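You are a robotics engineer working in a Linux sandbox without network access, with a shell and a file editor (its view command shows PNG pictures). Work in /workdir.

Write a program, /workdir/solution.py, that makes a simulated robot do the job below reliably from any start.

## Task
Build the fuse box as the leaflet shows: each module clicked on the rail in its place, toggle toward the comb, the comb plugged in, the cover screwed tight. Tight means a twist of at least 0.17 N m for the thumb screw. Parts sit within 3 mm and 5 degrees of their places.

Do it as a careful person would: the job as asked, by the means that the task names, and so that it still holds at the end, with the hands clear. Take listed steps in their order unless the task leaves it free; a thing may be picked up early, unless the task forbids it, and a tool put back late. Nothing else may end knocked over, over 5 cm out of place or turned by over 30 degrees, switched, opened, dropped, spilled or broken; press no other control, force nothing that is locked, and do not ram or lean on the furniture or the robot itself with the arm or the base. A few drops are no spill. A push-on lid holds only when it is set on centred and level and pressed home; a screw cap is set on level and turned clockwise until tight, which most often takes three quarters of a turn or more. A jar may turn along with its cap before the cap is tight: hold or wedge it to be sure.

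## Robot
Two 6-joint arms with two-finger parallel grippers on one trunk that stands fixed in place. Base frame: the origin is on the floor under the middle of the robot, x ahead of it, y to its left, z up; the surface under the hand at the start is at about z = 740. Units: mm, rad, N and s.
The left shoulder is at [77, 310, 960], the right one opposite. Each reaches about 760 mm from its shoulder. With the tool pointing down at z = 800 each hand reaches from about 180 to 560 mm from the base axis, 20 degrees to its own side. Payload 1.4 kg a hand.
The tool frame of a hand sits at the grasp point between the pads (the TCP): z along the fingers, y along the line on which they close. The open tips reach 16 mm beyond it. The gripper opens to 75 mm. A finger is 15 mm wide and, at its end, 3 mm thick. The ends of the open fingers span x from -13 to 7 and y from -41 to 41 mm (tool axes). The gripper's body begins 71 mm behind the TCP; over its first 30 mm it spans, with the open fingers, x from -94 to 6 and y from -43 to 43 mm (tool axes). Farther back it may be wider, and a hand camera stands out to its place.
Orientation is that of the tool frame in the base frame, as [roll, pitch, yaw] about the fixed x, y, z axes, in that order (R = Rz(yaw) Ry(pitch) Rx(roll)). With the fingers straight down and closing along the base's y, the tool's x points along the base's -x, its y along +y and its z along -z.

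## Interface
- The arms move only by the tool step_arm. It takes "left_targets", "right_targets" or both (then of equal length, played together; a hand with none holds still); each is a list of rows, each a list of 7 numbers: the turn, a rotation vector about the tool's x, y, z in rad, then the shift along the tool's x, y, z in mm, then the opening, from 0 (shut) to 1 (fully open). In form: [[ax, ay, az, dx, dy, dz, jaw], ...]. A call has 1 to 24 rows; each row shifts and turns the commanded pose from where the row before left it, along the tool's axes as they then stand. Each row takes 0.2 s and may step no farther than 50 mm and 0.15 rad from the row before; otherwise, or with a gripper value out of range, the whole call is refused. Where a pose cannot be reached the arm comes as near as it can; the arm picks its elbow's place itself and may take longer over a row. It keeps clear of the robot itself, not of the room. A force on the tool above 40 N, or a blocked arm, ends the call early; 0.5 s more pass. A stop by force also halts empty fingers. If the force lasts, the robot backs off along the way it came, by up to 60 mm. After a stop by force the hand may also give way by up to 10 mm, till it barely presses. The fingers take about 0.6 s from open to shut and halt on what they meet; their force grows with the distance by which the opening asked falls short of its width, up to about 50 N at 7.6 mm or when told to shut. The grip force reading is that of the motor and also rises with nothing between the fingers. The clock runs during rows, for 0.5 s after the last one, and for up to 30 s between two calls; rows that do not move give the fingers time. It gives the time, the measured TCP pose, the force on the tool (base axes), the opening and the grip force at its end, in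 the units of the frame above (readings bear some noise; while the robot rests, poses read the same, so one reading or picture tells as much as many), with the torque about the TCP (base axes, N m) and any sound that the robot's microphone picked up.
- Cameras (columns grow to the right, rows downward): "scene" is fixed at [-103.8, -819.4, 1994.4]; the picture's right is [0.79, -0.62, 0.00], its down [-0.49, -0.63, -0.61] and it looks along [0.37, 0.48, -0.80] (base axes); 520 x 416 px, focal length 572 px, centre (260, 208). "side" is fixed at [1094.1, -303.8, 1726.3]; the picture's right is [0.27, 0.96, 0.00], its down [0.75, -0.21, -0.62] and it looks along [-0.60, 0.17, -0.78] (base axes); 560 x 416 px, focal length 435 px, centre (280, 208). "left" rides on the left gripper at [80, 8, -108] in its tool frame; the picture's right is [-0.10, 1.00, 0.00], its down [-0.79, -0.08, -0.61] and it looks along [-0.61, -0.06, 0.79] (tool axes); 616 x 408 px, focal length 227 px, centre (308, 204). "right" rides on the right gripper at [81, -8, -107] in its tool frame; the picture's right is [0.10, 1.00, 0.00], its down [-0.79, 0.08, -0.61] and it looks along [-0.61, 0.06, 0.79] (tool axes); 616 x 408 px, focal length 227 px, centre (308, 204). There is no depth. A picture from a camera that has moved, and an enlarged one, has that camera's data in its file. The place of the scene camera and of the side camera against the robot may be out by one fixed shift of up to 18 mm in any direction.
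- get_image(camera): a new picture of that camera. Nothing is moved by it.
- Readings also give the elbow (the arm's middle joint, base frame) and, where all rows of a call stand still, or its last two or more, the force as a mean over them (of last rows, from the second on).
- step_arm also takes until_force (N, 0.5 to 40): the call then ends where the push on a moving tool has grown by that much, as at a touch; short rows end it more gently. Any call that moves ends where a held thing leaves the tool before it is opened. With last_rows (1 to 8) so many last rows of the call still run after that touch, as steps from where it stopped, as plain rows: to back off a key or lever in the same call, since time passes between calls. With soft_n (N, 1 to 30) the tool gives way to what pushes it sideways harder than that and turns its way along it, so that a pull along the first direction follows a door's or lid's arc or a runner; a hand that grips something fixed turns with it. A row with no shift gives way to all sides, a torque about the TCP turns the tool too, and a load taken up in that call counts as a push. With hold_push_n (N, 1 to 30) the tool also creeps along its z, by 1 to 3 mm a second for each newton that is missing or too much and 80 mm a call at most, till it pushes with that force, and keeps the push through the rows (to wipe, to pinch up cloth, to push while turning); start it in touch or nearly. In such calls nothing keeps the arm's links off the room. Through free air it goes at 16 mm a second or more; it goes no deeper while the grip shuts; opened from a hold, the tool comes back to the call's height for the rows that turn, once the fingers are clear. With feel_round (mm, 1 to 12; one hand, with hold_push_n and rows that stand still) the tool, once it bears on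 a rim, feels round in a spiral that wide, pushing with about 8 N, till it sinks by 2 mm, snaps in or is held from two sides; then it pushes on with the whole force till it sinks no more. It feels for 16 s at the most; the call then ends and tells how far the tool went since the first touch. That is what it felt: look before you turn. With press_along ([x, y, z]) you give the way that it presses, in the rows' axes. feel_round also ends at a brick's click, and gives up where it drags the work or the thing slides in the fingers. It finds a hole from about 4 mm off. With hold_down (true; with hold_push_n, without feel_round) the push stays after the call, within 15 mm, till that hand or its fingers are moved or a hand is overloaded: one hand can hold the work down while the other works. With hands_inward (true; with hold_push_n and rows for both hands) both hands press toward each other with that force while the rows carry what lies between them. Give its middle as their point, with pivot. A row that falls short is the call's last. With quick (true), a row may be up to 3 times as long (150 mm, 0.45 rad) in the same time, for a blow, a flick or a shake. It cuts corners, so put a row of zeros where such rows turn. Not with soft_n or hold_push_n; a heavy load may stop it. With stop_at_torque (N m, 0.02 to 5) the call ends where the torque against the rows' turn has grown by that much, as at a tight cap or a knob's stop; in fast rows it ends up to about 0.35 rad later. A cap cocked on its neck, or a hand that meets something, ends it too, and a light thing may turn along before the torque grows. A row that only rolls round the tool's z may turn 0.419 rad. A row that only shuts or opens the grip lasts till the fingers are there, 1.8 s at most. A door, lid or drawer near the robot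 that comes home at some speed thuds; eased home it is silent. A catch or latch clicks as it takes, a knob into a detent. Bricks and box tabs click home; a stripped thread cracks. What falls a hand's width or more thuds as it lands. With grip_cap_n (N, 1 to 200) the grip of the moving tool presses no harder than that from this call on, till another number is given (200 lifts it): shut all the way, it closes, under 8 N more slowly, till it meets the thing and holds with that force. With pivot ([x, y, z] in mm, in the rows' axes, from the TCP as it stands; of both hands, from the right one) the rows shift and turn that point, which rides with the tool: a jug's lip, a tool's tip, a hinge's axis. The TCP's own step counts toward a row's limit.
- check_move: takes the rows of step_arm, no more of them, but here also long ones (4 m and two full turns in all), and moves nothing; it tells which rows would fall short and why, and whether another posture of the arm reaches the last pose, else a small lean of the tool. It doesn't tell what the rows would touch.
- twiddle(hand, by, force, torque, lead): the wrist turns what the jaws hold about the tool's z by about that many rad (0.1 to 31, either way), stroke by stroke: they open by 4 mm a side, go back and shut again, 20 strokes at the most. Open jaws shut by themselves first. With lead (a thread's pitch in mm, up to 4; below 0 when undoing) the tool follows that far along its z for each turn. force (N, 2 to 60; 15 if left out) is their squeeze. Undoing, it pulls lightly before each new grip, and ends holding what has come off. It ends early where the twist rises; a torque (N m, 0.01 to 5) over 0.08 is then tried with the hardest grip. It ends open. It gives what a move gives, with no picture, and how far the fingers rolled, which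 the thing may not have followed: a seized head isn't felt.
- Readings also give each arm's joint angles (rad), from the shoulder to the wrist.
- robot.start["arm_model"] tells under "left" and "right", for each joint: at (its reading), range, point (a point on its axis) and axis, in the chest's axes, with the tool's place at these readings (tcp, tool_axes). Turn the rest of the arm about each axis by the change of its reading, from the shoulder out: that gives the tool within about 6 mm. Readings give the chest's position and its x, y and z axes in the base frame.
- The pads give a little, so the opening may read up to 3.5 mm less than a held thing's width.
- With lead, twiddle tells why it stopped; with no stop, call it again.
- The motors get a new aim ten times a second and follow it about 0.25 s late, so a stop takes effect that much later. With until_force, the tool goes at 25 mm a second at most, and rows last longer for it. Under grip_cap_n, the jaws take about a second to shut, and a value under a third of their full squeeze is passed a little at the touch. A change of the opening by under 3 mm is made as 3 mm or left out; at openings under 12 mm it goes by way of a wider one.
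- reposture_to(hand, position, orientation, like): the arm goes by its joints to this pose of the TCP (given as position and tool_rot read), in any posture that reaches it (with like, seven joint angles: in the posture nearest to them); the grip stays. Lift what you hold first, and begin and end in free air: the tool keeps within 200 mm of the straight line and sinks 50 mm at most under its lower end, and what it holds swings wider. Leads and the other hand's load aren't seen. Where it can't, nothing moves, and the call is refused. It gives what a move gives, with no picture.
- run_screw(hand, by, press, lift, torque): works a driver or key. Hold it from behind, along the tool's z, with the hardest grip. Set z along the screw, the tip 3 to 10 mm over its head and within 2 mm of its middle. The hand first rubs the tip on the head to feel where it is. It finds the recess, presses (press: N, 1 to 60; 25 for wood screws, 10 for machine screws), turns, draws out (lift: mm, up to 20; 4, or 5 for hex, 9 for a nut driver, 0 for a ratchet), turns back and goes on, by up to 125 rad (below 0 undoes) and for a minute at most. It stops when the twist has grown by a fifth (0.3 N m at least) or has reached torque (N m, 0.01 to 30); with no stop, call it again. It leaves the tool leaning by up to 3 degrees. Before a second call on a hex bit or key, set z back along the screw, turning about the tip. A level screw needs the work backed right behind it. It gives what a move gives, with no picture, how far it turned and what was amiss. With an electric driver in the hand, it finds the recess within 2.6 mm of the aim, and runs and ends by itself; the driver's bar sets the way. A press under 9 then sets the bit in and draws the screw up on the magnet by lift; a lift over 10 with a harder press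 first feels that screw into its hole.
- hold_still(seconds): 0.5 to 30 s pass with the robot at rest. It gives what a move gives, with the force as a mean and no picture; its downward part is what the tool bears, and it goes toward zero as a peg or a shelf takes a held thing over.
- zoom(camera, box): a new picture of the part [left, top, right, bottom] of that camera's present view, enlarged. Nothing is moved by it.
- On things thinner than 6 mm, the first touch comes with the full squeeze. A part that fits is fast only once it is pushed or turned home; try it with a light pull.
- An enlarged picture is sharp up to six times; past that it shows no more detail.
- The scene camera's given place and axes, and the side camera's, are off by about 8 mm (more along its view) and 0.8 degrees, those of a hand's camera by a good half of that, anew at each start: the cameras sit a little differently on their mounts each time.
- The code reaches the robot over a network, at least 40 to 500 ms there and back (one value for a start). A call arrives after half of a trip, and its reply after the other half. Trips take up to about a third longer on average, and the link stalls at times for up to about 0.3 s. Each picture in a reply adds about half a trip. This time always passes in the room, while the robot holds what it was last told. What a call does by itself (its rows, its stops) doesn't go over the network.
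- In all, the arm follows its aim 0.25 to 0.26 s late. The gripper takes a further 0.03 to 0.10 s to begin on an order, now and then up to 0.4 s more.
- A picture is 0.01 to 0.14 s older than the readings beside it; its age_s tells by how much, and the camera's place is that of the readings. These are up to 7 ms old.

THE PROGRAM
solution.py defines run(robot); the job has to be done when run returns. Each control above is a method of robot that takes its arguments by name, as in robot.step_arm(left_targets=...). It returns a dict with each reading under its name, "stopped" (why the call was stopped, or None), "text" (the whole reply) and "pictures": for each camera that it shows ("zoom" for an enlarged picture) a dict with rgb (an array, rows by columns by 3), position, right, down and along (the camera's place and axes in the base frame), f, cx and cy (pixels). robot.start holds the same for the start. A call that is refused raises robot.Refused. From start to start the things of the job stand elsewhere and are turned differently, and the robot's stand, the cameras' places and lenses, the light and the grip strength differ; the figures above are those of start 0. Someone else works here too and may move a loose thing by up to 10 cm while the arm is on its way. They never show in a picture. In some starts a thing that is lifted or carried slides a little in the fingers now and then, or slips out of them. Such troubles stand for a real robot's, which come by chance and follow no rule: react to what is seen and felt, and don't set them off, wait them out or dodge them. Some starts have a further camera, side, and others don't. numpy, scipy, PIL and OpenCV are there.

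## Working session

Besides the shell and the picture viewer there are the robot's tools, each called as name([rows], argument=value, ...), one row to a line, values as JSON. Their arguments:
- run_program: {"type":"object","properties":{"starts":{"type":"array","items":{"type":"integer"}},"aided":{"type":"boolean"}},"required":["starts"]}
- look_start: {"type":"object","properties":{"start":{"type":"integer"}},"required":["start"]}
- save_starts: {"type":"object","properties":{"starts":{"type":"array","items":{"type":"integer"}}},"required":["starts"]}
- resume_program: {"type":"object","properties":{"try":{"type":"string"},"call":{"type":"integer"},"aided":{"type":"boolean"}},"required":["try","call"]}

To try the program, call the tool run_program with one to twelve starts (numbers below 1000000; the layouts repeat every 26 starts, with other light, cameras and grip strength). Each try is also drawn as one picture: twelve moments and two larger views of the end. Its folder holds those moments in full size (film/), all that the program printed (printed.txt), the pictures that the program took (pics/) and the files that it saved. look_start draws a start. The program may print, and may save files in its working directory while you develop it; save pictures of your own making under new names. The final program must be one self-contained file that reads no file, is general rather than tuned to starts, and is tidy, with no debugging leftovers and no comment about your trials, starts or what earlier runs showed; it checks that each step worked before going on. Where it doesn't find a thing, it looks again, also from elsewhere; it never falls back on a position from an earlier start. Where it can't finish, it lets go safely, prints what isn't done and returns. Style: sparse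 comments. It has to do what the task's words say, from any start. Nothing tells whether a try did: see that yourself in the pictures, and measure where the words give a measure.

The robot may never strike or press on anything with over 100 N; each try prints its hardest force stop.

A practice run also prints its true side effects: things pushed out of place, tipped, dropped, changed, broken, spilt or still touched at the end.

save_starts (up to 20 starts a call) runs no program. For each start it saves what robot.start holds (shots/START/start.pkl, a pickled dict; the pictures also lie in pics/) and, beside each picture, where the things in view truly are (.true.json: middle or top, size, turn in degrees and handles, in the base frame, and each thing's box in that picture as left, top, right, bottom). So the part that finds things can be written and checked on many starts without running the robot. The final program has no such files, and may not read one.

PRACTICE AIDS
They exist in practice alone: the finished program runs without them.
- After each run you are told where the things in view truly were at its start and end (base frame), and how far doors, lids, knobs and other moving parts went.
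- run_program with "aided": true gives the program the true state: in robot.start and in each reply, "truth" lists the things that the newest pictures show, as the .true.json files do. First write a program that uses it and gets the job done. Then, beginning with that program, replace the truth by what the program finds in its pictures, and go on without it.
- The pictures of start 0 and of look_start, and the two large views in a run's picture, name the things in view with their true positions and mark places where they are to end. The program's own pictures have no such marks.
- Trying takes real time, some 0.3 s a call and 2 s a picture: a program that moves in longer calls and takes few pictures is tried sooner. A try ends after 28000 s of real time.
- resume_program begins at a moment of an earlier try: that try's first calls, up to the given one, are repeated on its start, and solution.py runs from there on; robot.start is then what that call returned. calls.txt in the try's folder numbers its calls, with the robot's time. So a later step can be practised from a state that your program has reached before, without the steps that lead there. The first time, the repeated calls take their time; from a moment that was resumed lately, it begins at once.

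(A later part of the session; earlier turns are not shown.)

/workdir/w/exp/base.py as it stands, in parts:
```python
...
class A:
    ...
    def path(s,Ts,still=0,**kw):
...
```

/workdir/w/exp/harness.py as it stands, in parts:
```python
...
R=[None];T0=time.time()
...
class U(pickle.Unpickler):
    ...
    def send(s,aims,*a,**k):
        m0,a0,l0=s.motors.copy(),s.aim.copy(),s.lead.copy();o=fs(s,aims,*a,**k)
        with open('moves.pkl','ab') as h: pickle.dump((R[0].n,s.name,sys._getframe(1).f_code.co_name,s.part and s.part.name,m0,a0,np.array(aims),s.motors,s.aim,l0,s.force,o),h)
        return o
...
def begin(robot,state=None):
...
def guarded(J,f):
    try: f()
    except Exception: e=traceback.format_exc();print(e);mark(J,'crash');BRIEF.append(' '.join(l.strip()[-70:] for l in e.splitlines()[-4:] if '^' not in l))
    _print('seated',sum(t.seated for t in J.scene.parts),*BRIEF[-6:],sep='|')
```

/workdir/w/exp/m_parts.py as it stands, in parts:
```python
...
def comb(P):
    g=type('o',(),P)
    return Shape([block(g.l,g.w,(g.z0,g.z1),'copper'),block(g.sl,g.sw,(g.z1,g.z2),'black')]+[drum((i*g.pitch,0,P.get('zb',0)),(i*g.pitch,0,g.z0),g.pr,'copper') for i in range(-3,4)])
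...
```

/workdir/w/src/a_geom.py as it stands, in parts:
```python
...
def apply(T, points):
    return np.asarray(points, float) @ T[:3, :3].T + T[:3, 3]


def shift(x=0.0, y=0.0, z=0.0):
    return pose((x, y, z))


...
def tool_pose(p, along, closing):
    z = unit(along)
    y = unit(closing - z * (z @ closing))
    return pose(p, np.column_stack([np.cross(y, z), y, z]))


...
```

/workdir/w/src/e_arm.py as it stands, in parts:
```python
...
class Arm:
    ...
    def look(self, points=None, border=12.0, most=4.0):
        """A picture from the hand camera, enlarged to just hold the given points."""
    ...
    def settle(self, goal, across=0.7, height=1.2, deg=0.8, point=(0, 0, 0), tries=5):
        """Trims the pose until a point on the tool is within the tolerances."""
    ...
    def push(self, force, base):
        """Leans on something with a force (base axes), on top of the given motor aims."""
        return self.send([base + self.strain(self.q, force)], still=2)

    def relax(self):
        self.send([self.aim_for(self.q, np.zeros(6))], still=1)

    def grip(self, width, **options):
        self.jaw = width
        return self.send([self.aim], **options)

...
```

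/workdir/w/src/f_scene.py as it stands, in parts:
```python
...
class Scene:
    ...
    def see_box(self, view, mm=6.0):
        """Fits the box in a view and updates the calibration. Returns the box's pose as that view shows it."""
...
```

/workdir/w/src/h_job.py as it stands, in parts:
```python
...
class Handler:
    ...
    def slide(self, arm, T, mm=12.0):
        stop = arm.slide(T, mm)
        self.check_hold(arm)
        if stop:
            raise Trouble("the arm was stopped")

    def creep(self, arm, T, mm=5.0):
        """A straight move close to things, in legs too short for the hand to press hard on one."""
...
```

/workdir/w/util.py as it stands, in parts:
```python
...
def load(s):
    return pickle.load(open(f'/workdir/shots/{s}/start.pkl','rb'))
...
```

```bash
cd /workdir/w/src; cat i_build.py; cat ../exp/harness.py; cat /workdir/solution.py; cat ../exp/ed.py; cat ../show.py
```

```text
from h_job import *

# ---------------------------------------------------------------- the job

class Job(Mover):
    PUSHES = (8, 13, 18, 22, 26, 30)

    def sight(self, arm):
        """Looks at the held part and its place. Returns the tool pose that would put it there."""
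        scene, thing = self.scene, arm.part
        wide = arm.look()
        B = scene.see_box(wide)
        if B is None:
            raise Trouble("the box was not seen")
        shown = thing.shape.corners if thing is not scene.cover else WINDOW
        view = arm.look(np.vstack([apply(T, shown) for T in (B @ thing.goal, arm.T @ arm.grasp)]), 14,
                        1.8 if thing.shape is SCREW else 3.0)
        scene.see_held(view)
        seen = Guess(scene.box.T, 2.0, 0.3, apply(thing.goal, thing.shape.middle))
        seen.T = B
        fit([(v, scene.assembly, seen, scene.loose(1.0)) for v in (wide, view)], 2)
        snap(view, [(scene.assembly, seen.T, scene.loose(1.0))], "sight")
        goal = seen.T @ thing.goal
        if thing.shape is SCREW:
            held = arm.T @ arm.grasp
            goal[:3, :3] = swing(held[:3, 2], goal[:3, 2]) @ held[:3, :3]
        return min((goal @ S @ inv(arm.grasp) for S in thing.spins), key=lambda T: gap(T, arm.T)[1])

    @staticmethod
    def miss(arm, goal):
        """Where the held part is against its place: shift and turn in base axes."""
        return pose_error(arm.T @ arm.grasp, goal @ arm.grasp)

    def align(self, arm, goal, height, aside=(0, 0, 0), tolerance=0.6, arc=0.0):
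        """Brings the held part to a height over its place, by sight. Returns the tool pose that puts it there."""
        lift = arm.arc(arc) @ shift(z=height) @ shift(*self.scene.box.T[:3, :3] @ aside)
        deg = min(0.6, 50 / arm.part.shape.radius) if arm.part.shape is not SCREW else 1.5
        for _ in range(4):
            arm.settle(lift @ goal, tolerance, 1.0, deg, arm.grasp[:3, 3], tries=4)
            self.check_hold(arm)
            goal = self.sight(arm)
            miss = self.miss(arm, lift @ goal)
            print("aligned", height, miss * [1, 1, 1, 57, 57, 57])
            if np.abs(miss[:2]).max() < 1.6 * tolerance and miss[2] > -3 and np.abs(miss[3:]).max() < 1.7 * deg * DEG:
                break
        if np.abs(miss[:3]).max() > 4.5:
            raise Trouble(f"the {arm.part.name} could not be lined up with its place")
        return goal

    def approach(self, step, height, aside=(0, 0, 0)):
        arm = step.arm
        self.park(self.other(arm))
        self.travel(arm, shift(z=height + 30) @ step.end @ inv(arm.grasp), exact=True)
        if not self.see_grip(arm):
            raise Trouble(f"the {arm.part.name} is held the wrong way round")
        goal = self.sight(arm)
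        above = shift(z=height + 1) @ shift(*self.scene.box.T[:3, :3] @ aside) @ goal
        if np.linalg.norm((above - arm.T)[:2, 3]) > 30:
            raise Trouble("the box has been moved")
        if gap(shift(z=29) @ above, arm.T)[0] > 7:
            self.slide(arm, shift(z=29) @ above, 8)
        self.creep(arm, above, 8)
        return goal

    def feed(self, arm, goal, rim, bottom=-3.0):
        """Lowers the held part in short steps until it is borne. Returns its height over its place."""
        wanted = self.miss(arm, goal)[2]
        while wanted > bottom:
            wanted -= 2.5
            arm.follow(arm.line(shift(z=wanted) @ goal, 3), free=wanted > rim)
            self.check_hold(arm)
            print("  feed", wanted, self.miss(arm, goal) * [1, 1, 1, 57, 57, 57], arm.force)
            if self.miss(arm, goal)[2] > wanted + 5:
                break
        return self.miss(arm, goal)[2]

    def press(self, arm, goal, forces):
        """Pushes down ever harder until something clicks. Returns whether it did."""
        base, arm.heard = arm.aim, ""
        for force in forces:
            stop = arm.push(-force * Z, base)
            print("  press", force, self.miss(arm, goal) * [1, 1, 1, 57, 57, 57], arm.force)
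            if stop or arm.heard:
                break
        if not stop:
            arm.send([base])
        return bool(arm.heard)

    def enter(self, arm, goal, rim, depth, ways=(Y, -Y, X, -X), click=False):
        """Gets the held part past the rim of its place, down to a depth or until it clicks. Where it stays on the rim, tries beside."""
        for k, aside in enumerate([0 * Y, 0 * Y] + [mm * way for mm in (0.8, 1.5) for way in ways]):
            goal = self.align(arm, goal, rim, aside, 0.5, 3.0)
            arm.dip(5.5)
            print("  dip", aside, self.miss(arm, goal) * [1, 1, 1, 57, 57, 57], arm.force)
            if self.feed(arm, goal, rim) > min(depth, rim - 2.5):
                if self.press(arm, goal, (3, 6)) and click:
                    return goal
                goal = self.sight(arm)
                print("  stuck", self.miss(arm, goal) * [1, 1, 1, 57, 57, 57])
            height = self.miss(arm, goal)[2]
            if click and height < (rim + 1 if k else depth) and self.press(arm, goal, self.PUSHES):
                return goal
            if not click and height < depth:
                return goal
            self.slide(arm, shift(z=rim + 5) @ goal, 3)
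            if click and self.miss(arm, goal)[2] < rim:
                self.feed(arm, goal, rim)
                if self.press(arm, goal, self.PUSHES):
                    return goal
        raise Trouble(f"the {arm.part.name} would not go into its place")

    def inspect(self, arm, thing, mm=2.2):
        """Checks by sight that a part sits in its place, and counts it as fitted if so."""
        scene = self.scene
        scene.seat(thing, False)
        wide = arm.look()
        B = scene.see_box(wide)
        if B is None:
            raise Trouble("the box was not seen")
        others = scene.loose(1.0, [thing]) + [(scene.assembly, B, 0.0)]
        view = arm.look(apply(B @ thing.goal, thing.shape.corners), 25, 1.6 if thing.shape is SCREW else 3)
        found = []
        for T in (B @ thing.goal, thing.T):
            guess = Guess(T, 3, 2, thing.shape.middle)
            fit([(view, thing.shape, guess, others)], 4)
            found.append((agreement(view, thing.shape, guess.T, others)[0], guess.T))
        score, T = max(found, key=lambda f: f[0])
        off = min((pose_error(T @ shift(*thing.shape.middle), B @ thing.goal @ S @ shift(*thing.shape.middle)) for S in thing.spins),
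                  key=lambda e: np.linalg.norm(e[3:]))
        print("inspect", thing.name, score, off * [1, 1, 1, 57, 57, 57])
        snap(view, [(thing.shape, T, others)], "inspect")
        thing.T = T
        if score < 0.25 or np.linalg.norm(off[:3]) > mm or np.linalg.norm(off[3:5 if thing.shape is SCREW else 6]) > 4 * DEG:
            raise Trouble(f"the {thing.name} does not sit in its place")
        scene.seat(thing)

    def fit_bar(self, step):
        arm, thing, rim = step.arm, step.arm.part, SOCKET_TOP - FLOOR
        goal = self.enter(arm, self.approach(step, rim + 4), rim, 4)
        self.press(arm, goal, (5, 10))
        self.release(arm, 8)
        self.inspect(arm, thing, 2.8)

    def fit_module(self, step):
        """Comes down a little clear of the neighbour, closes up to it and clicks the module on the rail."""
        arm, thing, rim = step.arm, step.arm.part, RAIL_TOP - SEAT
        if thing is self.scene.module:
            goal = self.approach(step, 26, 2.5 * X)
        else:
            goal = self.align(arm, self.approach(step, 85, 3 * X), 83, 3 * X, 1.0)
            self.creep(arm, shift(z=26) @ shift(*2.5 * self.scene.box.T[:3, 0]) @ goal, 6)
        goal = self.align(arm, goal, 25)
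        self.creep(arm, shift(z=rim + 5) @ goal, 3)
        self.enter(arm, goal, rim, rim - 0.6, (Y, -Y), click=True)
        self.release(arm, 8)
        self.inspect(arm, thing)

    def fit_comb(self, step):
        arm, thing = step.arm, step.arm.part
        goal = self.enter(arm, self.approach(step, PIN + 5), PIN, PIN - 2.5)
        print("click", self.press(arm, goal, self.PUSHES))
        goal = self.sight(arm)
        print("comb at", self.miss(arm, goal) * [1, 1, 1, 57, 57, 57])
        self.release(arm, 8)
        self.inspect(arm, thing)

    def fit_cover(self, step):
        arm, thing, rim = step.arm, step.arm.part, 5.7
        goal = self.align(arm, self.approach(step, 56), 56, tolerance=1.5)
        self.creep(arm, shift(z=19) @ goal, 6)
        goal = self.align(arm, goal, 18, tolerance=1.0)
        goal = self.enter(arm, goal, rim, 3)
        self.release(arm, 8, 70)
        self.inspect(arm, thing)

    def fit_screw(self, step):
        arm, thing = step.arm, step.arm.part
        rim = SHAFT if self.scene.cover.seated else SHAFT - 3
        goal = self.enter(arm, self.approach(step, rim + 6), rim, rim - 2.5)
        print("screw at", self.miss(arm, self.sight(arm)) * [1, 1, 1, 57, 57, 57])
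        for k in range(4):
            arm.relax()
            before = arm.T
            print("roll", arm.q[5])
            arm.read(arm.robot.twiddle(hand=arm.name, by=12.6, force=15, torque=0.25, lead=0.7))
            print("twiddled", pose_error(arm.T, before) * [1, 1, 1, 57, 57, 57], arm.width, arm.q[5], arm.force, arm.reply[arm.name + "_moment"])
            arm.jaw, arm.part = arm.width, None
            arm.resync(arm.motors)
            thing.T = self.scene.box.T @ thing.goal @ shift(z=4)
            try:
                self.inspect(arm, thing)
            except Trouble as why:
                print(why)

    def back_off(self, arm):
        """Draws a hand out from among things: a held part straight up, empty fingers back first."""
        arm.resync(arm.motors)
        arm.relax()
        for k in range(8):
            if self.planner.room(arm, arm.q, self.planner.obstacles(arm)) > 16:
                break
            try:
                self.creep(arm, shift(z=16) @ arm.T if arm.part or k > 1 else arm.T @ shift(z=-16))
            except Trouble:
                if arm.part:
                    self.release(arm, 8)

    def find_box(self):
        """Makes sure of where the box stands."""
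        scene = self.scene
        arm = next(arm for arm in self.arms if not arm.part)
        self.park(self.other(arm))
        self.travel(arm, self.vantage(arm, scene.box.middle, 0, 380))
        if scene.see_box(arm.look(), 25) is None:
            views, last = self.scans(self.SCANS, [arm]), scene.box.T
            scene.box.T = None
            scene.detect_box(views)
            if scene.box.T is None:
                scene.box.T = last
                raise Trouble("the box was not found")
            scene.calibration.forget_box()
            scene.calibrate(views)

    def install(self, thing):
        scene = self.scene
        step = self.bring(thing)
        if thing in scene.bars:
            self.fit_bar(step)
        elif thing in scene.screws:
            self.fit_screw(step)
        elif thing is scene.comb:
            self.fit_comb(step)
        elif thing is scene.cover:
            self.fit_cover(step)
        else:
            self.fit_module(step)

    def build(self):
        """Fits the parts in the leaflet's order, and tries again after a mishap."""
        shaken = False
        for thing in self.scene.parts:
            for _ in range(5):
                if thing.seated:
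                    break
                try:
                    if shaken:
                        for arm in self.arms:
                            self.back_off(arm)
                        self.find_box()
                    shaken = False
                    if not self.holder(thing):
                        self.station_box()
                    self.install(thing)
                except Trouble as why:
                    print(f"TROUBLE Trying again: {why}.")
                    shaken = True
            if not thing.seated:
                raise Trouble(f"the {thing.name} could not be fitted")
import sys,pickle,time,os,json,traceback,builtins,glob,io
os.environ['OMP_NUM_THREADS']='1'
sys.path[:0]=['/workdir/w/src','/workdir/w','/workdir/w/exp']
import importlib
TOP=importlib.import_module(sorted(os.path.basename(f)[:-3] for f in glob.glob('/workdir/w/src/?_*.py'))[-1])
globals().update({k:v for k,v in vars(TOP).items() if not k.startswith('__')})
np.set_printoptions(precision=1,suppress=True,linewidth=190)
SHAPES={k:v for k,v in vars(TOP).items() if isinstance(v,Shape)}
SHAPES.update({'BRK'+k:v for k,v in BREAKERS.items()});SHAPES.update({'BAR'+k:v for k,v in BARS.items()})
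class Proxy:
    def __init__(s,r,n=0): s.r,s.n,s.start,s.Refused,s.t,s.truth=r,n,r.start,r.Refused,r.start['t'],r.start.get('truth')
    def __getattr__(s,k):
        f=getattr(s.r,k)
        def call(**a):
            s.n+=1;o=f(**a);s.t=o.get('t',s.t);s.last=o
            if o.get('truth'): s.truth=o['truth']
            h=[l for l in o['text'].splitlines() if l.startswith('heard')]
            if h: print(*h)
            if k not in('step_arm','zoom','get_image','reposture_to'): print(k,[l for l in o['text'].splitlines() if not l.startswith(('t:','left','right','chest'))])
            return o
        return call
R=[None];T0=time.time()
class P(pickle.Pickler):
    def persistent_id(s,o):
        if isinstance(o,Proxy): return 'robot'
        if isinstance(o,Shape):
            for k,v in SHAPES.items():
                if v is o: return k
            for k,v in FINGERS.items():
                if v is o: return k
            if len(o.solids)>len(BOX.solids) and o.solids[0] is BOX.solids[0]: return ['ASM',[(s.corners.tolist(),s.paint,s.flat,s.plain) for s in o.solids[len(BOX.solids):]]]
class U(pickle.Unpickler):
    def find_class(s,m,n): return getattr(TOP,n) if m[1:2]=='_' else super().find_class(m,n)
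    def persistent_load(s,k): return Shape(BOX.solids+[Solid(c,list(PAINTS)[p],f,l) for c,p,f,l in k[1]]) if isinstance(k,list) else R[0] if k=='robot' else SHAPES[k] if isinstance(k,str) else fingers(2*k[0],2*k[1])
def dump(o,f):
    with open(f,'wb') as h: P(h).dump(o)
def undump(f): return U(open(f,'rb')).load()
def mark(job,name=''):
    for a in job.arms: a.reply=None
    t,job.planner.tables=job.planner.tables,{}
    dump((job,R[0].n),f'state{R[0].n}.pkl');job.planner.tables=t;print('== STATE',name,'t',R[0].t,'cpu',time.process_time(),'wall',time.time()-T0)
_print=builtins.print
LOGF=[None];BRIEF=[]
def _p(*a,**k):
    if LOGF[0] is None: LOGF[0]=open('log.txt','w')
    a=[round(float(x),2) if isinstance(x,(float,np.floating)) else x for x in a]
    _print(f'[{R[0].n}]' if R[0] else '',*a,**k,flush=True,file=LOGF[0])
    if str(a[0]).startswith(('TROUBLE','STOP')): BRIEF.append(f'[{R[0].n}]'+' '.join(map(str,a)).replace('TROUBLE Trying again:','')[:70])
def draw(view,items,name=''):
    k=1.0 if view.size[0]>900 else 1.5
    im=cv2.resize(view.rgb,None,fx=k,fy=k,interpolation=cv2.INTER_CUBIC)
    for shape,T,others in items:
        o=Outline(view,shape,T,others,most=300)
        if not o.count: continue
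        o.measure(view,0,3); s=np.max(o.fits*np.exp(-.5*(o.offsets/1.2)**2),1)
        for p,q in zip((o.uv+.5)*k-.5,s): cv2.circle(im,(int(p[0]*16),int(p[1]*16)),14,(0,255,0) if q>.3 else (255,0,255),-1,cv2.LINE_AA,4)
    cv2.putText(im,name,(5,22),0,.7,(255,255,0),2);return im
LOG={}
def snap(view,items,name=''):
    n=getattr(view,'n',R[0].n);v=copy.copy(view);v.arm=None;v._levels=[];v._blobs={};v.eye=Guess(view.eye.T);v.rgb=cv2.imencode('.png',view.rgb)[1]
    os.makedirs('v',exist_ok=True);dump((v,items,name),f'v/{n:04d}_{name.replace(" ","_")}.pkl')
def wrap_(cls,name,after):
    f=getattr(cls,name)
    def g(s,*a,**k):
        o=f(s,*a,**k);after(s,o,*a);return o
    setattr(cls,name,g)
def hook():
    builtins.snap=snap
    builtins.print=_p
    fs=Arm.send
    def send(s,aims,*a,**k):
        m0,a0,l0=s.motors.copy(),s.aim.copy(),s.lead.copy();o=fs(s,aims,*a,**k)
        with open('moves.pkl','ab') as h: pickle.dump((R[0].n,s.name,sys._getframe(1).f_code.co_name,s.part and s.part.name,m0,a0,np.array(aims),s.motors,s.aim,l0,s.force,o),h)
        return o
    Arm.send=send
    wrap_(Job,'install',lambda s,o,t:mark(s,t.name))
    fb=Job.back_off
    def bo(s,a):
        if a.name=='left': mark(s,'trouble')
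        fb(s,a)
    Job.back_off=bo
    wrap_(Arm,'view',lambda s,o,*a:setattr(o,'n',R[0].n))
    wrap_(Scene,'track',lambda s,o,v,t,*a:snap(v,[(t.shape,t.T,s.solids([t],1.))],'track '+t.name))
    wrap_(Scene,'see_box',lambda s,o,v,*a:snap(v,[(s.assembly,s.box.T if o is None else o,s.loose(2.))],'box'))
    f=Scene.see_held
    def g(s,v):
        o=f(s,v);snap(v,[(v.arm.part.shape,v.eye.T@inv(v.arm.mount)@v.arm.grasp,[])],'held');return o
    Scene.see_held=g
    wrap_(Scene,'see_offered',lambda s,o,v,g,*a:snap(v,[(g.part.shape,o[1],[])],'offered'))
def begin(robot,state=None):
    R[0]=Proxy(robot);hook()
    if state is None: return None
    job,R[0].n=undump('/workdir/runs/'+state+'.pkl');job.__class__=Job
    class F: start=pickle.load(open('/workdir/shots/0/start.pkl','rb'))
    fresh=Job(F)
    for a,b in zip([job,job.scene,job.planner]+job.arms+job.scene.things,[fresh,fresh.scene,fresh.planner]+fresh.arms+fresh.scene.things):
        for k,v in vars(b).items():
            if k not in vars(a) or k in('rests','mark','weight'): setattr(a,k,v)
    for a,b in zip(job.scene.things,fresh.scene.things):
        if a.goal is not None: a.goal=min((t.goal for t in fresh.scene.parts if t.name==a.name),key=lambda g:gap(g,a.goal)[0])
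    job.scene.seat(job.scene.bars[0],job.scene.bars[0].seated)
    for a in job.arms:
        m=a.kin.forward(a.motors);a.read(robot.start);d=gap(m,a.kin.forward(a.motors));print('resume gap',a.name,d[0],a.width)
        if d[0]>3: a.resync(a.motors)
    return job
def report(S):
    for t in S.things:
        if t.T is not None: print('  ',t.name,t.middle,'up',t.T[2,:3].round(1),'yaw',heading(t.T[:3,0])/DEG)
        else: print('  ',t.name,'MISSING')
def rel(a,goal):
    E=inv(goal@a.grasp)@a.T@a.grasp;return np.r_[E[:3,3],rotvec(E)/DEG]

def guarded(J,f):
    try: f()
    except Exception: e=traceback.format_exc();print(e);mark(J,'crash');BRIEF.append(' '.join(l.strip()[-70:] for l in e.splitlines()[-4:] if '^' not in l))
    _print('seated',sum(t.seated for t in J.scene.parts),*BRIEF[-6:],sep='|')
import sys;sys.path[:0]=['/workdir/w/exp']
from harness import *
def run(robot):
    begin(robot);J=Job(R[0]);S=J.scene
    def f():
        J.survey();mark(J,'survey');J.station_box();mark(J,'station')
        if int(os.getcwd().split('start')[-1].strip('/')) in (2,):
            st=J.bring(S.screws[0]);mark(J,'holding');J.fit_screw(st);mark(J,'screw')
            return
        J.build()
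    guarded(J,f)
def sub(f,a,b,n=1):
    f='/workdir/w/src/'+f if '/' not in f else f
    s=open(f).read(); assert s.count(a)>=1,(f,a)
    assert n==0 or s.count(a)==1,('many',f,a)
    open(f,'w').write(s.replace(a,b))
def between(f,a,b,new):
    f='/workdir/w/src/'+f if '/' not in f else f
    s=open(f).read(); i=s.index(a); j=s.index(b,i+1) if b else len(s)
    open(f,'w').write(s[:i]+new+s[j:])
import sys;sys.path[:0]=['/workdir/w/exp']
from harness import *
from util import tile
def loadv(f):
    v,items,name=undump(f);v.rgb=cv2.imdecode(v.rgb,1);return v,items,name
if __name__=='__main__':
    run=glob.glob(f'/workdir/runs/{sys.argv[1]}*')[0];ims=[]
    for n in sys.argv[2:]:
        L=[loadv(f) for f in sorted(glob.glob(f'{run}/v/{int(n):04d}_*'))]
        im=draw(L[0][0],[(s,L[0][0].eye.T@inv(v.eye.T)@T,o) for v,it,_ in L for s,T,o in it],f'{n} '+','.join(x[2] for x in L))
        ims.append(im if len(sys.argv)<4 else cv2.resize(im,(770,510) if len(sys.argv)<7 else (560,371),interpolation=cv2.INTER_AREA))
    cv2.imwrite('/workdir/w/o.png',tile(ims,min(len(ims),2 if len(ims)<5 else 3))[...,::-1])
```

```bash
cd /workdir; ls runs | tr '\n' ' ' | cut -c1-1500; echo; ls runs/001* runs/001*/pics | head -50; python3 -c "
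import json;d=json.load(open('/workdir/start0/pics/000_scene.json'));print(d)"; ls shots/0/pics; python3 -c "
import json;d=json.load(open('/workdir/shots/0/pics/000_scene.true.json'));
for t in (d if isinstance(d,list) else d.get('things',d)): print(str(t)[:220])" | head -40
```

```text
002_start6 004_start2 005_start2 005_start21 006_start2 006_start25 006_start7 007_start2 007_start7 008_start10 008_start2 009_start10 010_start0 010_start1 010_start13 010_start17 010_start25 010_start3 010_start4 010_start5 010_start8 011_start1 012_start13 013_start13 014_start0 014_start11 014_start13 014_start14 014_start17 014_start2 014_start20 014_start22 014_start25 014_start6 014_start7 014_start9 015_start1 015_start10 015_start12 015_start3 015_start4 015_start5 015_start8 016_start15 016_start16 016_start18 016_start19 016_start21 016_start23 016_start24 017_start0 017_start13 018_start0 019_start0 020_start0 021_start0 022_start0 023_start0 024_start0 025_start0 026_start0 027_start0 028_start0 029_start0 029_start2 029_start6 029_start9 030_start0 030_start13 030_start2 030_start6 030_start9 031_start0 031_start1 031_start13 031_start2 031_start4 031_start6 031_start7 031_start9 

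{'position': [-103.8, -819.4, 1994.4], 'right': [0.7881, -0.6156, 0.0], 'down': [-0.4895, -0.6267, -0.6064], 'along': [0.3733, 0.4779, -0.7952], 'f': 571.5, 'cx': 260.0, 'cy': 208.0, 'age_s': 0.093}
000_left.json
000_left.png
000_left.true.json
000_right.json
000_right.png
000_right.true.json
000_scene.json
000_scene.png
000_scene.true.json
000_side.json
000_side.png
000_side.true.json
{'name': 'fuse box', 'centre': [613.0, -129.0, 785.0], 'size': [300.0, 210.0, 89.0], 'yaw': -88.0, 'tilt': 0, 'foot_top_z': [740.0, 829.0], 'box': [272, 134, 379, 241]}
{'name': 'neutral bar', 'centre': [628.0, 413.0, 754.0], 'size': [70.0, 12.0, 28.0], 'yaw': -138.0, 'tilt': 0, 'foot_top_z': [740.0, 768.0], 'box': [199, 67, 208, 88]}
{'name': 'earth bar', 'centre': [695.0, 91.0, 754.0], 'size': [70.0, 12.0, 28.0], 'yaw': -92.0, 'tilt': 0, 'foot_top_z': [740.0, 768.0]}
{'name': 'busbar comb', 'centre': [425.0, -260.0, 756.0], 'size': [122.0, 18.0, 24.0], 'yaw': -73.0, 'tilt': 88, 'foot_top_z': [740.0, 772.0], 'box': [268, 236, 312, 265]}
{'name': 'fuse box cover', 'centre': [596.0, -546.0, 785.0], 'size': [268.0, 178.0, 72.0], 'yaw': -93.0, 'tilt': 4, 'foot_top_z': [740.0, 831.0], 'box': [357, 225, 496, 356]}
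{'name': 'earth leakage module', 'centre': [581.0, 152.0, 766.0], 'size': [36.0, 82.0, 80.0], 'yaw': -97.0, 'tilt': 81, 'foot_top_z': [740.0, 793.0]}
{'name': 'rail breaker', 'centre': [405.0, 229.0, 792.0], 'size': [18.0, 82.0, 80.0], 'yaw': -97.0, 'tilt': 0, 'foot_top_z': [752.0, 831.0], 'box': [161, 121, 191, 144]}
{'name': 'rail breaker', 'centre': [422.0, 372.0, 792.0], 'size': [18.0, 82.0, 80.0], 'yaw': -97.0, 'tilt': 0, 'foot_top_z': [752.0, 831.0], 'box': [140, 91, 169, 120]}
{'name': 'rail breaker', 'centre': [527.0, 263.0, 792.0], 'size': [18.0, 82.0, 80.0], 'yaw': -97.0, 'tilt': 0, 'foot_top_z': [752.0, 831.0], 'box': [190, 96, 218, 125]}
{'name': 'rail breaker', 'centre': [521.0, 215.0, 792.0], 'size': [18.0, 82.0, 80.0], 'yaw': -97.0, 'tilt': 0, 'foot_top_z': [752.0, 831.0], 'box': [198, 106, 226, 134]}
{'name': 'rail breaker', 'centre': [417.0, 324.0, 792.0], 'size': [18.0, 82.0, 80.0], 'yaw': -97.0, 'tilt': 0, 'foot_top_z': [752.0, 831.0], 'box': [147, 101, 176, 130]}
{'name': 'rail breaker', 'centre': [411.0, 277.0, 792.0], 'size': [18.0, 82.0, 80.0], 'yaw': -97.0, 'tilt': 0, 'foot_top_z': [752.0, 831.0], 'box': [154, 111, 183, 140]}
{'name': 'thumb screw', 'centre': [383.0, -149.0, 755.0], 'size': [25.0, 25.0, 30.0], 'yaw': -94.0, 'tilt': 0, 'foot_top_z': [740.0, 770.0], 'box': [245, 223, 255, 234]}
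{'name': 'thumb screw', 'centre': [314.0, -272.0, 755.0], 'size': [25.0, 25.0, 30.0], 'yaw': 6.0, 'tilt': 0, 'foot_top_z': [740.0, 770.0], 'box': [253, 270, 264, 281]}
{'name': 'cover board', 'centre': [516.0, -450.0, 754.0], 'size': [280.0, 290.0, 28.0], 'yaw': -93.0, 'tilt': 0, 'foot_top_z': [740.0, 768.0], 'box': [287, 217, 449, 363]}
{'name': 'breaker board', 'centre': [508.0, 289.0, 749.0], 'size': [210.0, 290.0, 18.0], 'yaw': -97.0, 'tilt': 0, 'foot_top_z': [740.0, 758.0], 'box': [137, 80, 246, 146]}ls: cannot access 'runs/001*': No such file or directory
ls: cannot access 'runs/001*/pics': No such file or directory
```

View /workdir/shots/0/pics/000_scene.png

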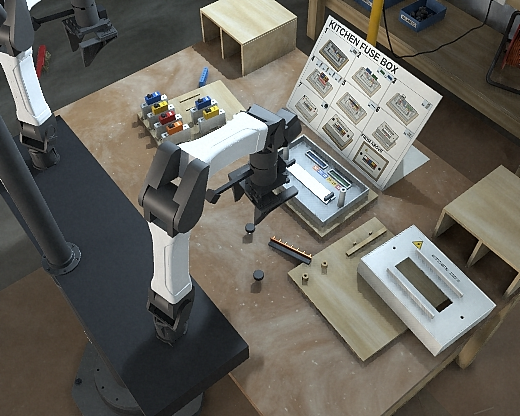

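```bash
cd /workdir; ls w w/exp | tr '\n' ' '; echo; ls runs/002_start6 runs/002_start6/pics | head -30; df -h /workdir | tail -1
```

```text
w: __pycache__ a.png b.png c.png exp k0.py m.png o.png o2.png s.png show.py src util.py v.png  w/exp: __pycache__ a.log an1.py an2.py an3.py an4.py an5.py an6.py an7.py an8.py b.log base.py cal2.pkl cal21.pkl cover_opt.py d1.py d2.py d3.py d4.py det0.pkl det11.pkl det13.pkl det14.pkl det17.pkl det2.pkl det20.pkl det22.pkl det25.pkl det6.pkl det7.pkl det9.pkl dev.py dims.py e1.py ed.py harness.py m1.py m2.py m_box.py m_box2.py m_fing.py m_parts.py maps.py off.py p1.py p2.py p3.py pall.sh par.sh q.py t1.py t10.py t11.py t12.py t13.py t2.py t3.py t4.py t5.py t6.py t7.py t8.py t9.py v1.py v2.py v3.py viz.py 
runs/002_start6:
calls.txt
film.png
printed.txt
solution.py
/dev/vda        252G  4.7G   77G   6% /ls: cannot access 'runs/002_start6/pics': No such file or directory
```

```bash
cd /workdir; cp solution.py w/stub_build.py; cat > solution.py <<'E'
import cv2
def run(robot):
    for k,b in enumerate([[290,20,400,108],[300,70,420,166],[330,100,440,188]]):
        p=robot.zoom(camera="scene",box=b)["pictures"]["zoom"]
        cv2.imwrite(f"z{k}.png",p["rgb"][...,::-1])
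E
```

```text
(no output)
```

run_program(starts=[0])

```text
start 0: the program ran to its end; ended at 1 s after 3 calls; force stops 0; side effects: none; picture: runs/032_start0/film.png
truly, at the start (base frame, mm): fuse box middle [613.0, -129.0, 785.0], turned -88.0 degrees; neutral bar middle [628.0, 413.0, 754.0], turned -138.0 degrees; earth bar middle [695.0, 91.0, 754.0], turned -92.0 degrees; busbar comb middle [425.0, -260.0, 756.0], turned -73.0 degrees; fuse box cover middle [596.0, -546.0, 785.0], turned -93.0 degrees; earth leakage module middle [581.0, 152.0, 766.0], turned -97.0 degrees; rail breaker middle [405.0, 229.0, 792.0], turned -97.0 degrees; rail breaker middle [422.0, 372.0, 792.0], turned -97.0 degrees; rail breaker middle [527.0, 263.0, 792.0], turned -97.0 degrees; rail breaker middle [521.0, 215.0, 792.0], turned -97.0 degrees; rail breaker middle [417.0, 324.0, 792.0], turned -97.0 degrees; rail breaker middle [411.0, 277.0, 792.0], turned -97.0 degrees; thumb screw middle [383.0, -149.0, 755.0], turned -94.0 degrees; thumb screw middle [314.0, -272.0, 755.0], turned 6.0 degrees; cover board middle [516.0, -450.0, 754.0], turned -93.0 degrees; breaker board middle [508.0, 289.0, 749.0], turned -97.0 degrees
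truly, at the end (base frame, mm): fuse box middle [613.0, -129.0, 785.0], turned -88.0 degrees; neutral bar middle [628.0, 413.0, 754.0], turned -138.0 degrees; earth bar middle [695.0, 91.0, 754.0], turned -92.0 degrees; busbar comb middle [425.0, -260.0, 756.0], turned -73.0 degrees; fuse box cover middle [596.0, -546.0, 785.0], turned -93.0 degrees; earth leakage module middle [581.0, 152.0, 766.0], turned -97.0 degrees; rail breaker middle [405.0, 229.0, 792.0], turned -97.0 degrees; rail breaker middle [422.0, 372.0, 792.0], turned -97.0 degrees; rail breaker middle [527.0, 263.0, 792.0], turned -97.0 degrees; rail breaker middle [521.0, 215.0, 792.0], turned -97.0 degrees; rail breaker middle [417.0, 324.0, 792.0], turned -97.0 degrees; rail breaker middle [411.0, 277.0, 792.0], turned -97.0 degrees; thumb screw middle [383.0, -149.0, 755.0], turned -94.0 degrees; thumb screw middle [314.0, -272.0, 755.0], turned 6.0 degrees; cover board middle [516.0, -450.0, 754.0], turned -93.0 degrees; breaker board middle [508.0, 289.0, 749.0], turned -97.0 degrees
```

```bash
cd /workdir/runs/032_start0; python3 -c "
import cv2,numpy as np
a=[cv2.imread(f'z{k}.png') for k in (1,2)]
print([x.shape for x in a])
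a=[cv2.resize(x,(780,624),interpolation=cv2.INTER_CUBIC) for x in a]
cv2.imwrite('/workdir/w/o.png',np.hstack(a))"
```

```text
[(416, 520, 3), (416, 520, 3)]
```

View /workdir/w/o.png

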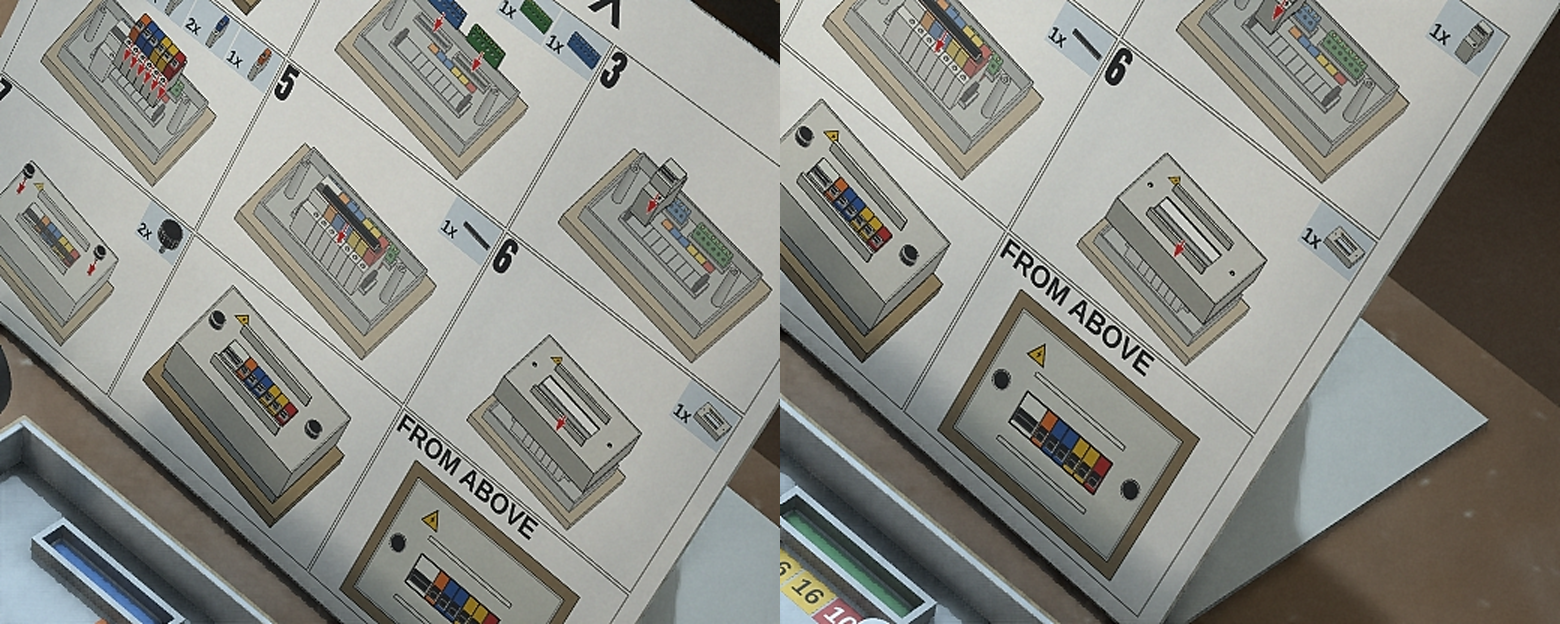

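```bash
cd /workdir/runs; ls 031_start0/state* 031_start1/state* | tr '\n' ' '; echo; awk -F'[][]' '$2>=880 && $2<=915' 031_start0/log.txt | cut -c1-150; awk -F'[][]' '$2>=895 && $2<=920' 031_start1/log.txt | cut -c1-150
```

```text
031_start0/state1007.pkl 031_start0/state1041.pkl 031_start0/state1069.pkl 031_start0/state159.pkl 031_start0/state218.pkl 031_start0/state265.pkl 031_start0/state356.pkl 031_start0/state415.pkl 031_start0/state485.pkl 031_start0/state549.pkl 031_start0/state626.pkl 031_start0/state698.pkl 031_start0/state782.pkl 031_start0/state815.pkl 031_start0/state842.pkl 031_start0/state85.pkl 031_start0/state913.pkl 031_start0/state945.pkl 031_start0/state979.pkl 031_start1/state1025.pkl 031_start1/state1066.pkl 031_start1/state1101.pkl 031_start1/state1142.pkl 031_start1/state194.pkl 031_start1/state241.pkl 031_start1/state285.pkl 031_start1/state366.pkl 031_start1/state431.pkl 031_start1/state516.pkl 031_start1/state578.pkl 031_start1/state648.pkl 031_start1/state732.pkl 031_start1/state833.pkl 031_start1/state84.pkl 031_start1/state919.pkl 031_start1/state968.pkl 
[880] held comb 0.4 0.44 [0. 0. 0. 0. 0. 0.]
[887] box left 0.57 off [-1.9 -0.3  0.2] [-0.2  4.7 -4.1] surprise 0.8
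[888] held comb 0.41 0.44 [0. 0. 0. 0. 0. 0.]
[888] aligned 9.6 [ 1.4 -0.9 -0.2 -0.   0.2  0. ]
[890] box left 0.52 off [-1.4  0.2  0.2] [ 0.3  5.3 -2.6] surprise 0.7
[891] held comb 0.4 0.44 [0. 0. 0. 0. 0. 0.]
[891] aligned 9.6 [ 0.1 -0.5  0.1  0.2  0.3 -0.1]
[892]   dip [0. 0. 0.] [-0.  -0.4  9.3  0.2  0.3 -0.1] [-3.2  6.7  1.5]
[893]   feed 6.8 [ 0.2 -1.1  8.5 -0.2 -0.   0.4] [ 4.8 -5.7  1.2]
[894]   feed 4.3 [ 0.2 -0.9  8.  -0.2 -0.1  0.4] [0.4 0.2 5.7]
[895]   feed 1.8 [ 1.4 -2.1  0.8 -0.3 -0.3  0.3] [ 1.5 -0.1  2.6]
[896]   feed -0.7 [ 1.3 -1.8  0.5 -0.3 -0.2  0.3] [ 4.5 -6.3  2.7]
[897]   feed -3.2 [ 2.  -2.6  0.2 -0.5 -0.3 -0. ] [ 2.  -3.   6.2]
[898]   press 8 [ 1.3 -1.5 -3.6 -0.2 -0.1 -0.1] [ 0.4 -0.7 11.9]
[899]   press 13 [ 1.4 -1.7 -4.7 -0.1 -0.1 -0.1] [ 1.5 -3.  17.7]
[900]   press 18 [ 0.3 -0.7 -6.   0.1  0.1 -0.1] [ 0.2 -1.3 21.8]
[901]   press 22 [-0.5  0.4 -7.3  0.3  0.2 -0.1] [-1.1  1.8 25.8]
[902]   press 26 [ -1.6   1.9 -11.8   0.8   0.6  -0.1] [ 0.2 -1.5 28.8]
[903]   press 30 [ -1.9   2.1 -12.4   0.9   0.7  -0.1] [-1.3  0.5 31.8]
[904] click False
[905] box left 0.52 off [-1.  -0.4 -1.9] [-2.1  4.9 -1.5] surprise 1.0
[906] held comb 0.24 0.31 [-4.6 -0.2  4.3 -0.1 -7.5 -0.5]
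[906] comb at [ 0.3 -5.3 -6.7 -7.3 -0.1  0.9]
[912] box left 0.51 off [-0.8  0.2  0.6] [-1.2  3.3 -2.1] surprise 0.6
[913] inspect comb 0.37 [ 1.2 -0.2  1.6  0.6  1.2 -0.3]
[913] == STATE comb t 1288.0 cpu 98.99 wall 1495.35
[913] chain cover ['right 6.2 fit']
[895] held comb 0.51 0.55 [0. 0. 0. 0. 0. 0.]
[895] aligned 9.6 [ 0.4  0.7  0.8  0.3  0.3 -0.4]
[896]   dip [0. 0. 0.] [ 1.1 -0.3 13.  -0.1  0.1 -0.4] [-2.9  5.1  1.5]
[897]   feed 10.51 [ 2.  -2.  11.8 -0.5 -0.2 -0.2] [ 3.3 -5.5  1.6]
[898]   feed 8.01 [ 2.  -2.2 10.9 -0.5 -0.2  0.1] [-1.1  2.3  1.2]
[899]   feed 5.51 [ 1.  -0.7  6.8 -0.3 -0.1  0.1] [ 0.9 -1.   2.6]
[900]   feed 3.01 [ 1.  -0.6  3.9 -0.4 -0.2  0.1] [ 1.2 -0.1  1.7]
[901]   feed 0.51 [ 0.8 -0.3  3.2 -0.3 -0.1  0.2] [-1.8  3.6  0.7]
[902]   feed -1.99 [ 1.  -0.7 -0.  -0.5 -0.2  0.2] [ 1.4 -2.4  4. ]
[903]   feed -4.49 [ 1.1 -0.9 -0.2 -0.5 -0.2  0.2] [-4.1  6.9  1.1]
[904]   press 8 [ 0.3 -0.5 -2.8 -0.3  0.   0.2] [-2.9  4.7  9.5]
[905]   press 13 [-0.4 -0.9 -4.  -0.3  0.2  0.1] [-3.2  5.6 14.9]
[906]   press 18 [-1.  -1.2 -4.8 -0.1  0.4  0.1] [-1.5  3.  20.6]
[907]   press 22 [-2.2  0.1 -6.3  0.2  0.5  0. ] [ 0.6 -0.1 25.7]
[908]   press 26 [ -3.8   1.2 -10.2   0.6   1.   -0. ] [ 0.   0.1 28.2]
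[909]   press 30 [ -4.3   2.  -12.3   0.9   1.1  -0.1] [-0.4  0.9 31.3]
[910] click False
[911] box left 0.57 off [-2.2 -1.4 -1.3] [-1.8  5.  -4.1] surprise 1.1
[912] held comb 0.3 0.4 [ 0.1  0.5 -2.4 -0.9 -1.  -0.2]
[912] comb at [ 1.   0.5  0.3 -0.7 -0.7  0.2]
[918] box left 0.54 off [-0.7  1.   0.4] [-0.2  4.1 -1.7] surprise 0.6
[919] inspect comb 0.5 [ 0.8  0.6  0.8 -0.1  0.3  0.1]
[919] == STATE comb t 1232.7 cpu 86.88 wall 1382.53
[919] chain cover ['right 6.2 stand', 'right 6.2 fit']
```

```bash
cd /workdir; ls start0/pics; python3 -c "
import cv2,numpy as np
a=cv2.imread('start0/pics/000_side.png');print(a.shape)"; grep -c . runs/031_start0/calls.txt; sed -n 900,904p runs/031_start0/calls.txt | cut -c1-300
```

```text
000_left.json
000_left.png
000_right.json
000_right.png
000_scene.json
000_scene.png
000_side.json
000_side.png
(416, 560, 3)
1069
900 1275.7 s step_arm
901 1276.9 s step_arm
902 1278.1 s step_arm
903 1279.4 s step_arm
904 1280.4 s step_arm
```

View /workdir/start0/pics/000_side.png

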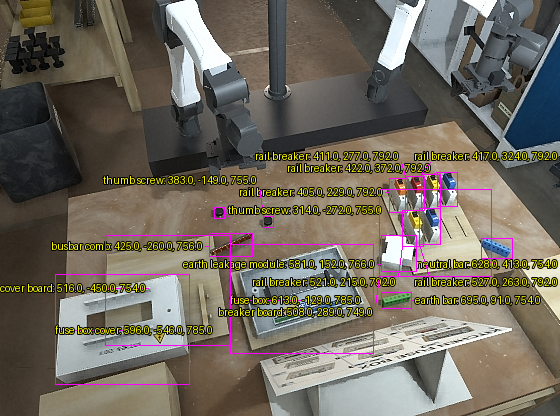

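```bash
cd /workdir/runs; awk -F'[][]' '$2>=913 && $2<=980' 031_start0/log.txt | cut -c1-150; ls 031_start0/v | awk -F_ '$1>913 && $1<980' | tr '\n' ' '; cd ../w; python3 show.py 031_start0 943 945
```

```text
[913] inspect comb 0.37 [ 1.2 -0.2  1.6  0.6  1.2 -0.3]
[913] == STATE comb t 1288.0 cpu 98.99 wall 1495.35
[913] chain cover ['right 6.2 fit']
[919] around cover board 0.47 141 0.02 [-5.3 -9.5  1.1]
[919] track cover 0.76 [-4.5 -4.5 -2.2] z 741.6
[921] track cover 0.67 [-0.2  1.1 -0.3] z 741.7
[928] at grasp [ 0.1 -1.  -0.1 -0.3  0.1  0.2]
[929] closed cover 5.7 of 6.2
[932] held cover 0.52 0.62 [-0.2  0.8 -1.7 -1.   0.2 -0.1]
[932] chain cover ['right 6.2 fit']
[936] held cover 0.2 0.65 [-0.4 -0.1  4.   0.1 -0.2  0.1]
[937] box right 0.47 off [ 2.  -5.1  3. ] [-12.3   8.7   0.8] surprise 2.0
[938] held cover 0.53 0.56 [0. 0. 0. 0. 0. 0.]
[945] box not seen 0.34
[945] TROUBLE Trying again: the box was not seen.
[945] == STATE trouble t 1347.3 cpu 105.87 wall 1557.78
[957] box left 0.47 off [ 3.5  0.4 -0. ] [-2.9  6.7  1.3] surprise 1.6
[957] chain cover ['right 6.2 fit']
[964] held cover 0.63 0.67 [0. 0. 0. 0. 0. 0.]
[965] box right 0.45 off [-0.9 -0.9  3.2] [-3.5  9.7  4.7] surprise 1.0
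[966] held cover 0.49 0.55 [-0.   0.1  0.5  0.2 -0.  -0.1]
[973] box right 0.36 off [-1.2 -0.9  3. ] [-2.3 11.1  7.1] surprise 1.3
[974] held cover 0.56 0.59 [0. 0. 0. 0. 0. 0.]
[974] aligned 56 [ 1.1  1.1 -1.8  0.8 -0.4  0.1]
[979] box not seen 0.32
[979] TROUBLE Trying again: the box was not seen.
[979] == STATE trouble t 1416.7 cpu 112.9 wall 1645.54
0919_around_cover_board.pkl 0919_track_cover.pkl 0921_track_cover.pkl 0932_held.pkl 0936_held.pkl 0937_box.pkl 0938_held.pkl 0938_sight.pkl 0945_box.pkl 0957_box.pkl 0964_held.pkl 0965_box.pkl 0966_held.pkl 0966_sight.pkl 0973_box.pkl 0974_held.pkl 0974_sight.pkl 0979_box.pkl Traceback (most recent call last):
  File "/workdir/w/show.py", line 10, in <module>
    im=draw(L[0][0],[(s,L[0][0].eye.T@inv(v.eye.T)@T,o) for v,it,_ in L for s,T,o in it],f'{n} '+','.join(x[2] for x in L))
            ~^^^
IndexError: list index out of range
```

```bash
cd /workdir/w; python3 show.py 031_start0 973 974
```

```text
(no output)
```

View /workdir/w/o.png

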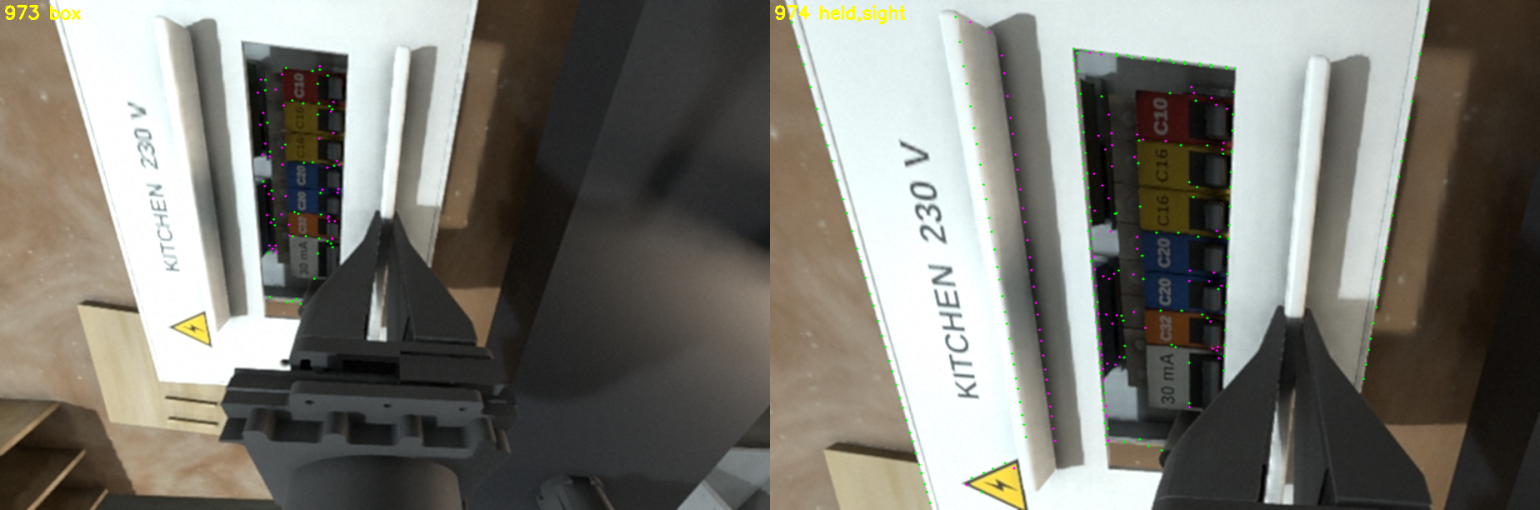

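```bash
cd /workdir; cat > solution.py <<'E'
import sys;sys.path[:0]=['/workdir/w/exp']
from harness import *
def tz(name):
    R[0].get_image(camera='scene')
    return [(t['centre'],t['foot_top_z'],t['tilt']) for t in R[0].truth if name in t['name']]
def run(robot):
    J=begin(robot,'031_start0/state913');S=J.scene;a=J.arms[0]
    def f():
        print('comb',tz('comb'),tz('fuse box'))
        B=S.see_box(a.look());C=B@S.comb.goal
        yy=B[:3,1]*np.sign(B[:3,1]@a.T[:3,1])
        def pull():
            G=tool_pose(apply(C,(0,-10.9,18)),-Z,yy)@shift(-1.5,0,4.5-16)
            a.grip(16);J.slide(a,G@shift(z=-25));a.settle(G@shift(z=-25));J.creep(a,G,4);a.settle(G,tries=2);a.grip(0,grip_cap_n=48);print('width',a.width)
            base=a.aim;z=a.T[2,3]
            for f in (4,8,12):
                a.push(f*Z,base);print('pull',f,a.T[2,3]-z,a.force,tz('comb'))
                if a.T[2,3]-z>3: break
            a.send([base]);J.slide(a,G,3);a.relax();a.grip(16);J.slide(a,G@shift(z=-35));print(tz('comb'))
        G=tool_pose(apply(C,(0,-1,12)),-Z,yy)@shift(0,0,-16)
        pull()
        a.grip(0);J.slide(a,G@shift(z=-25));a.settle(G@shift(z=-25));J.creep(a,G,4);a.settle(G,tries=2)
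        base=a.aim;z=a.T[2,3]
        for f in (8,14,20,26,30,34,38,42):
            s=a.push(-f*Z,base);print('press',f,a.T[2,3]-z,a.force,tz('comb'))
            if s: break
        a.send([base]);J.slide(a,G@shift(z=-35));print(tz('comb'))
        pull()
    guarded(J,f)
E
```

```text
(no output)
```

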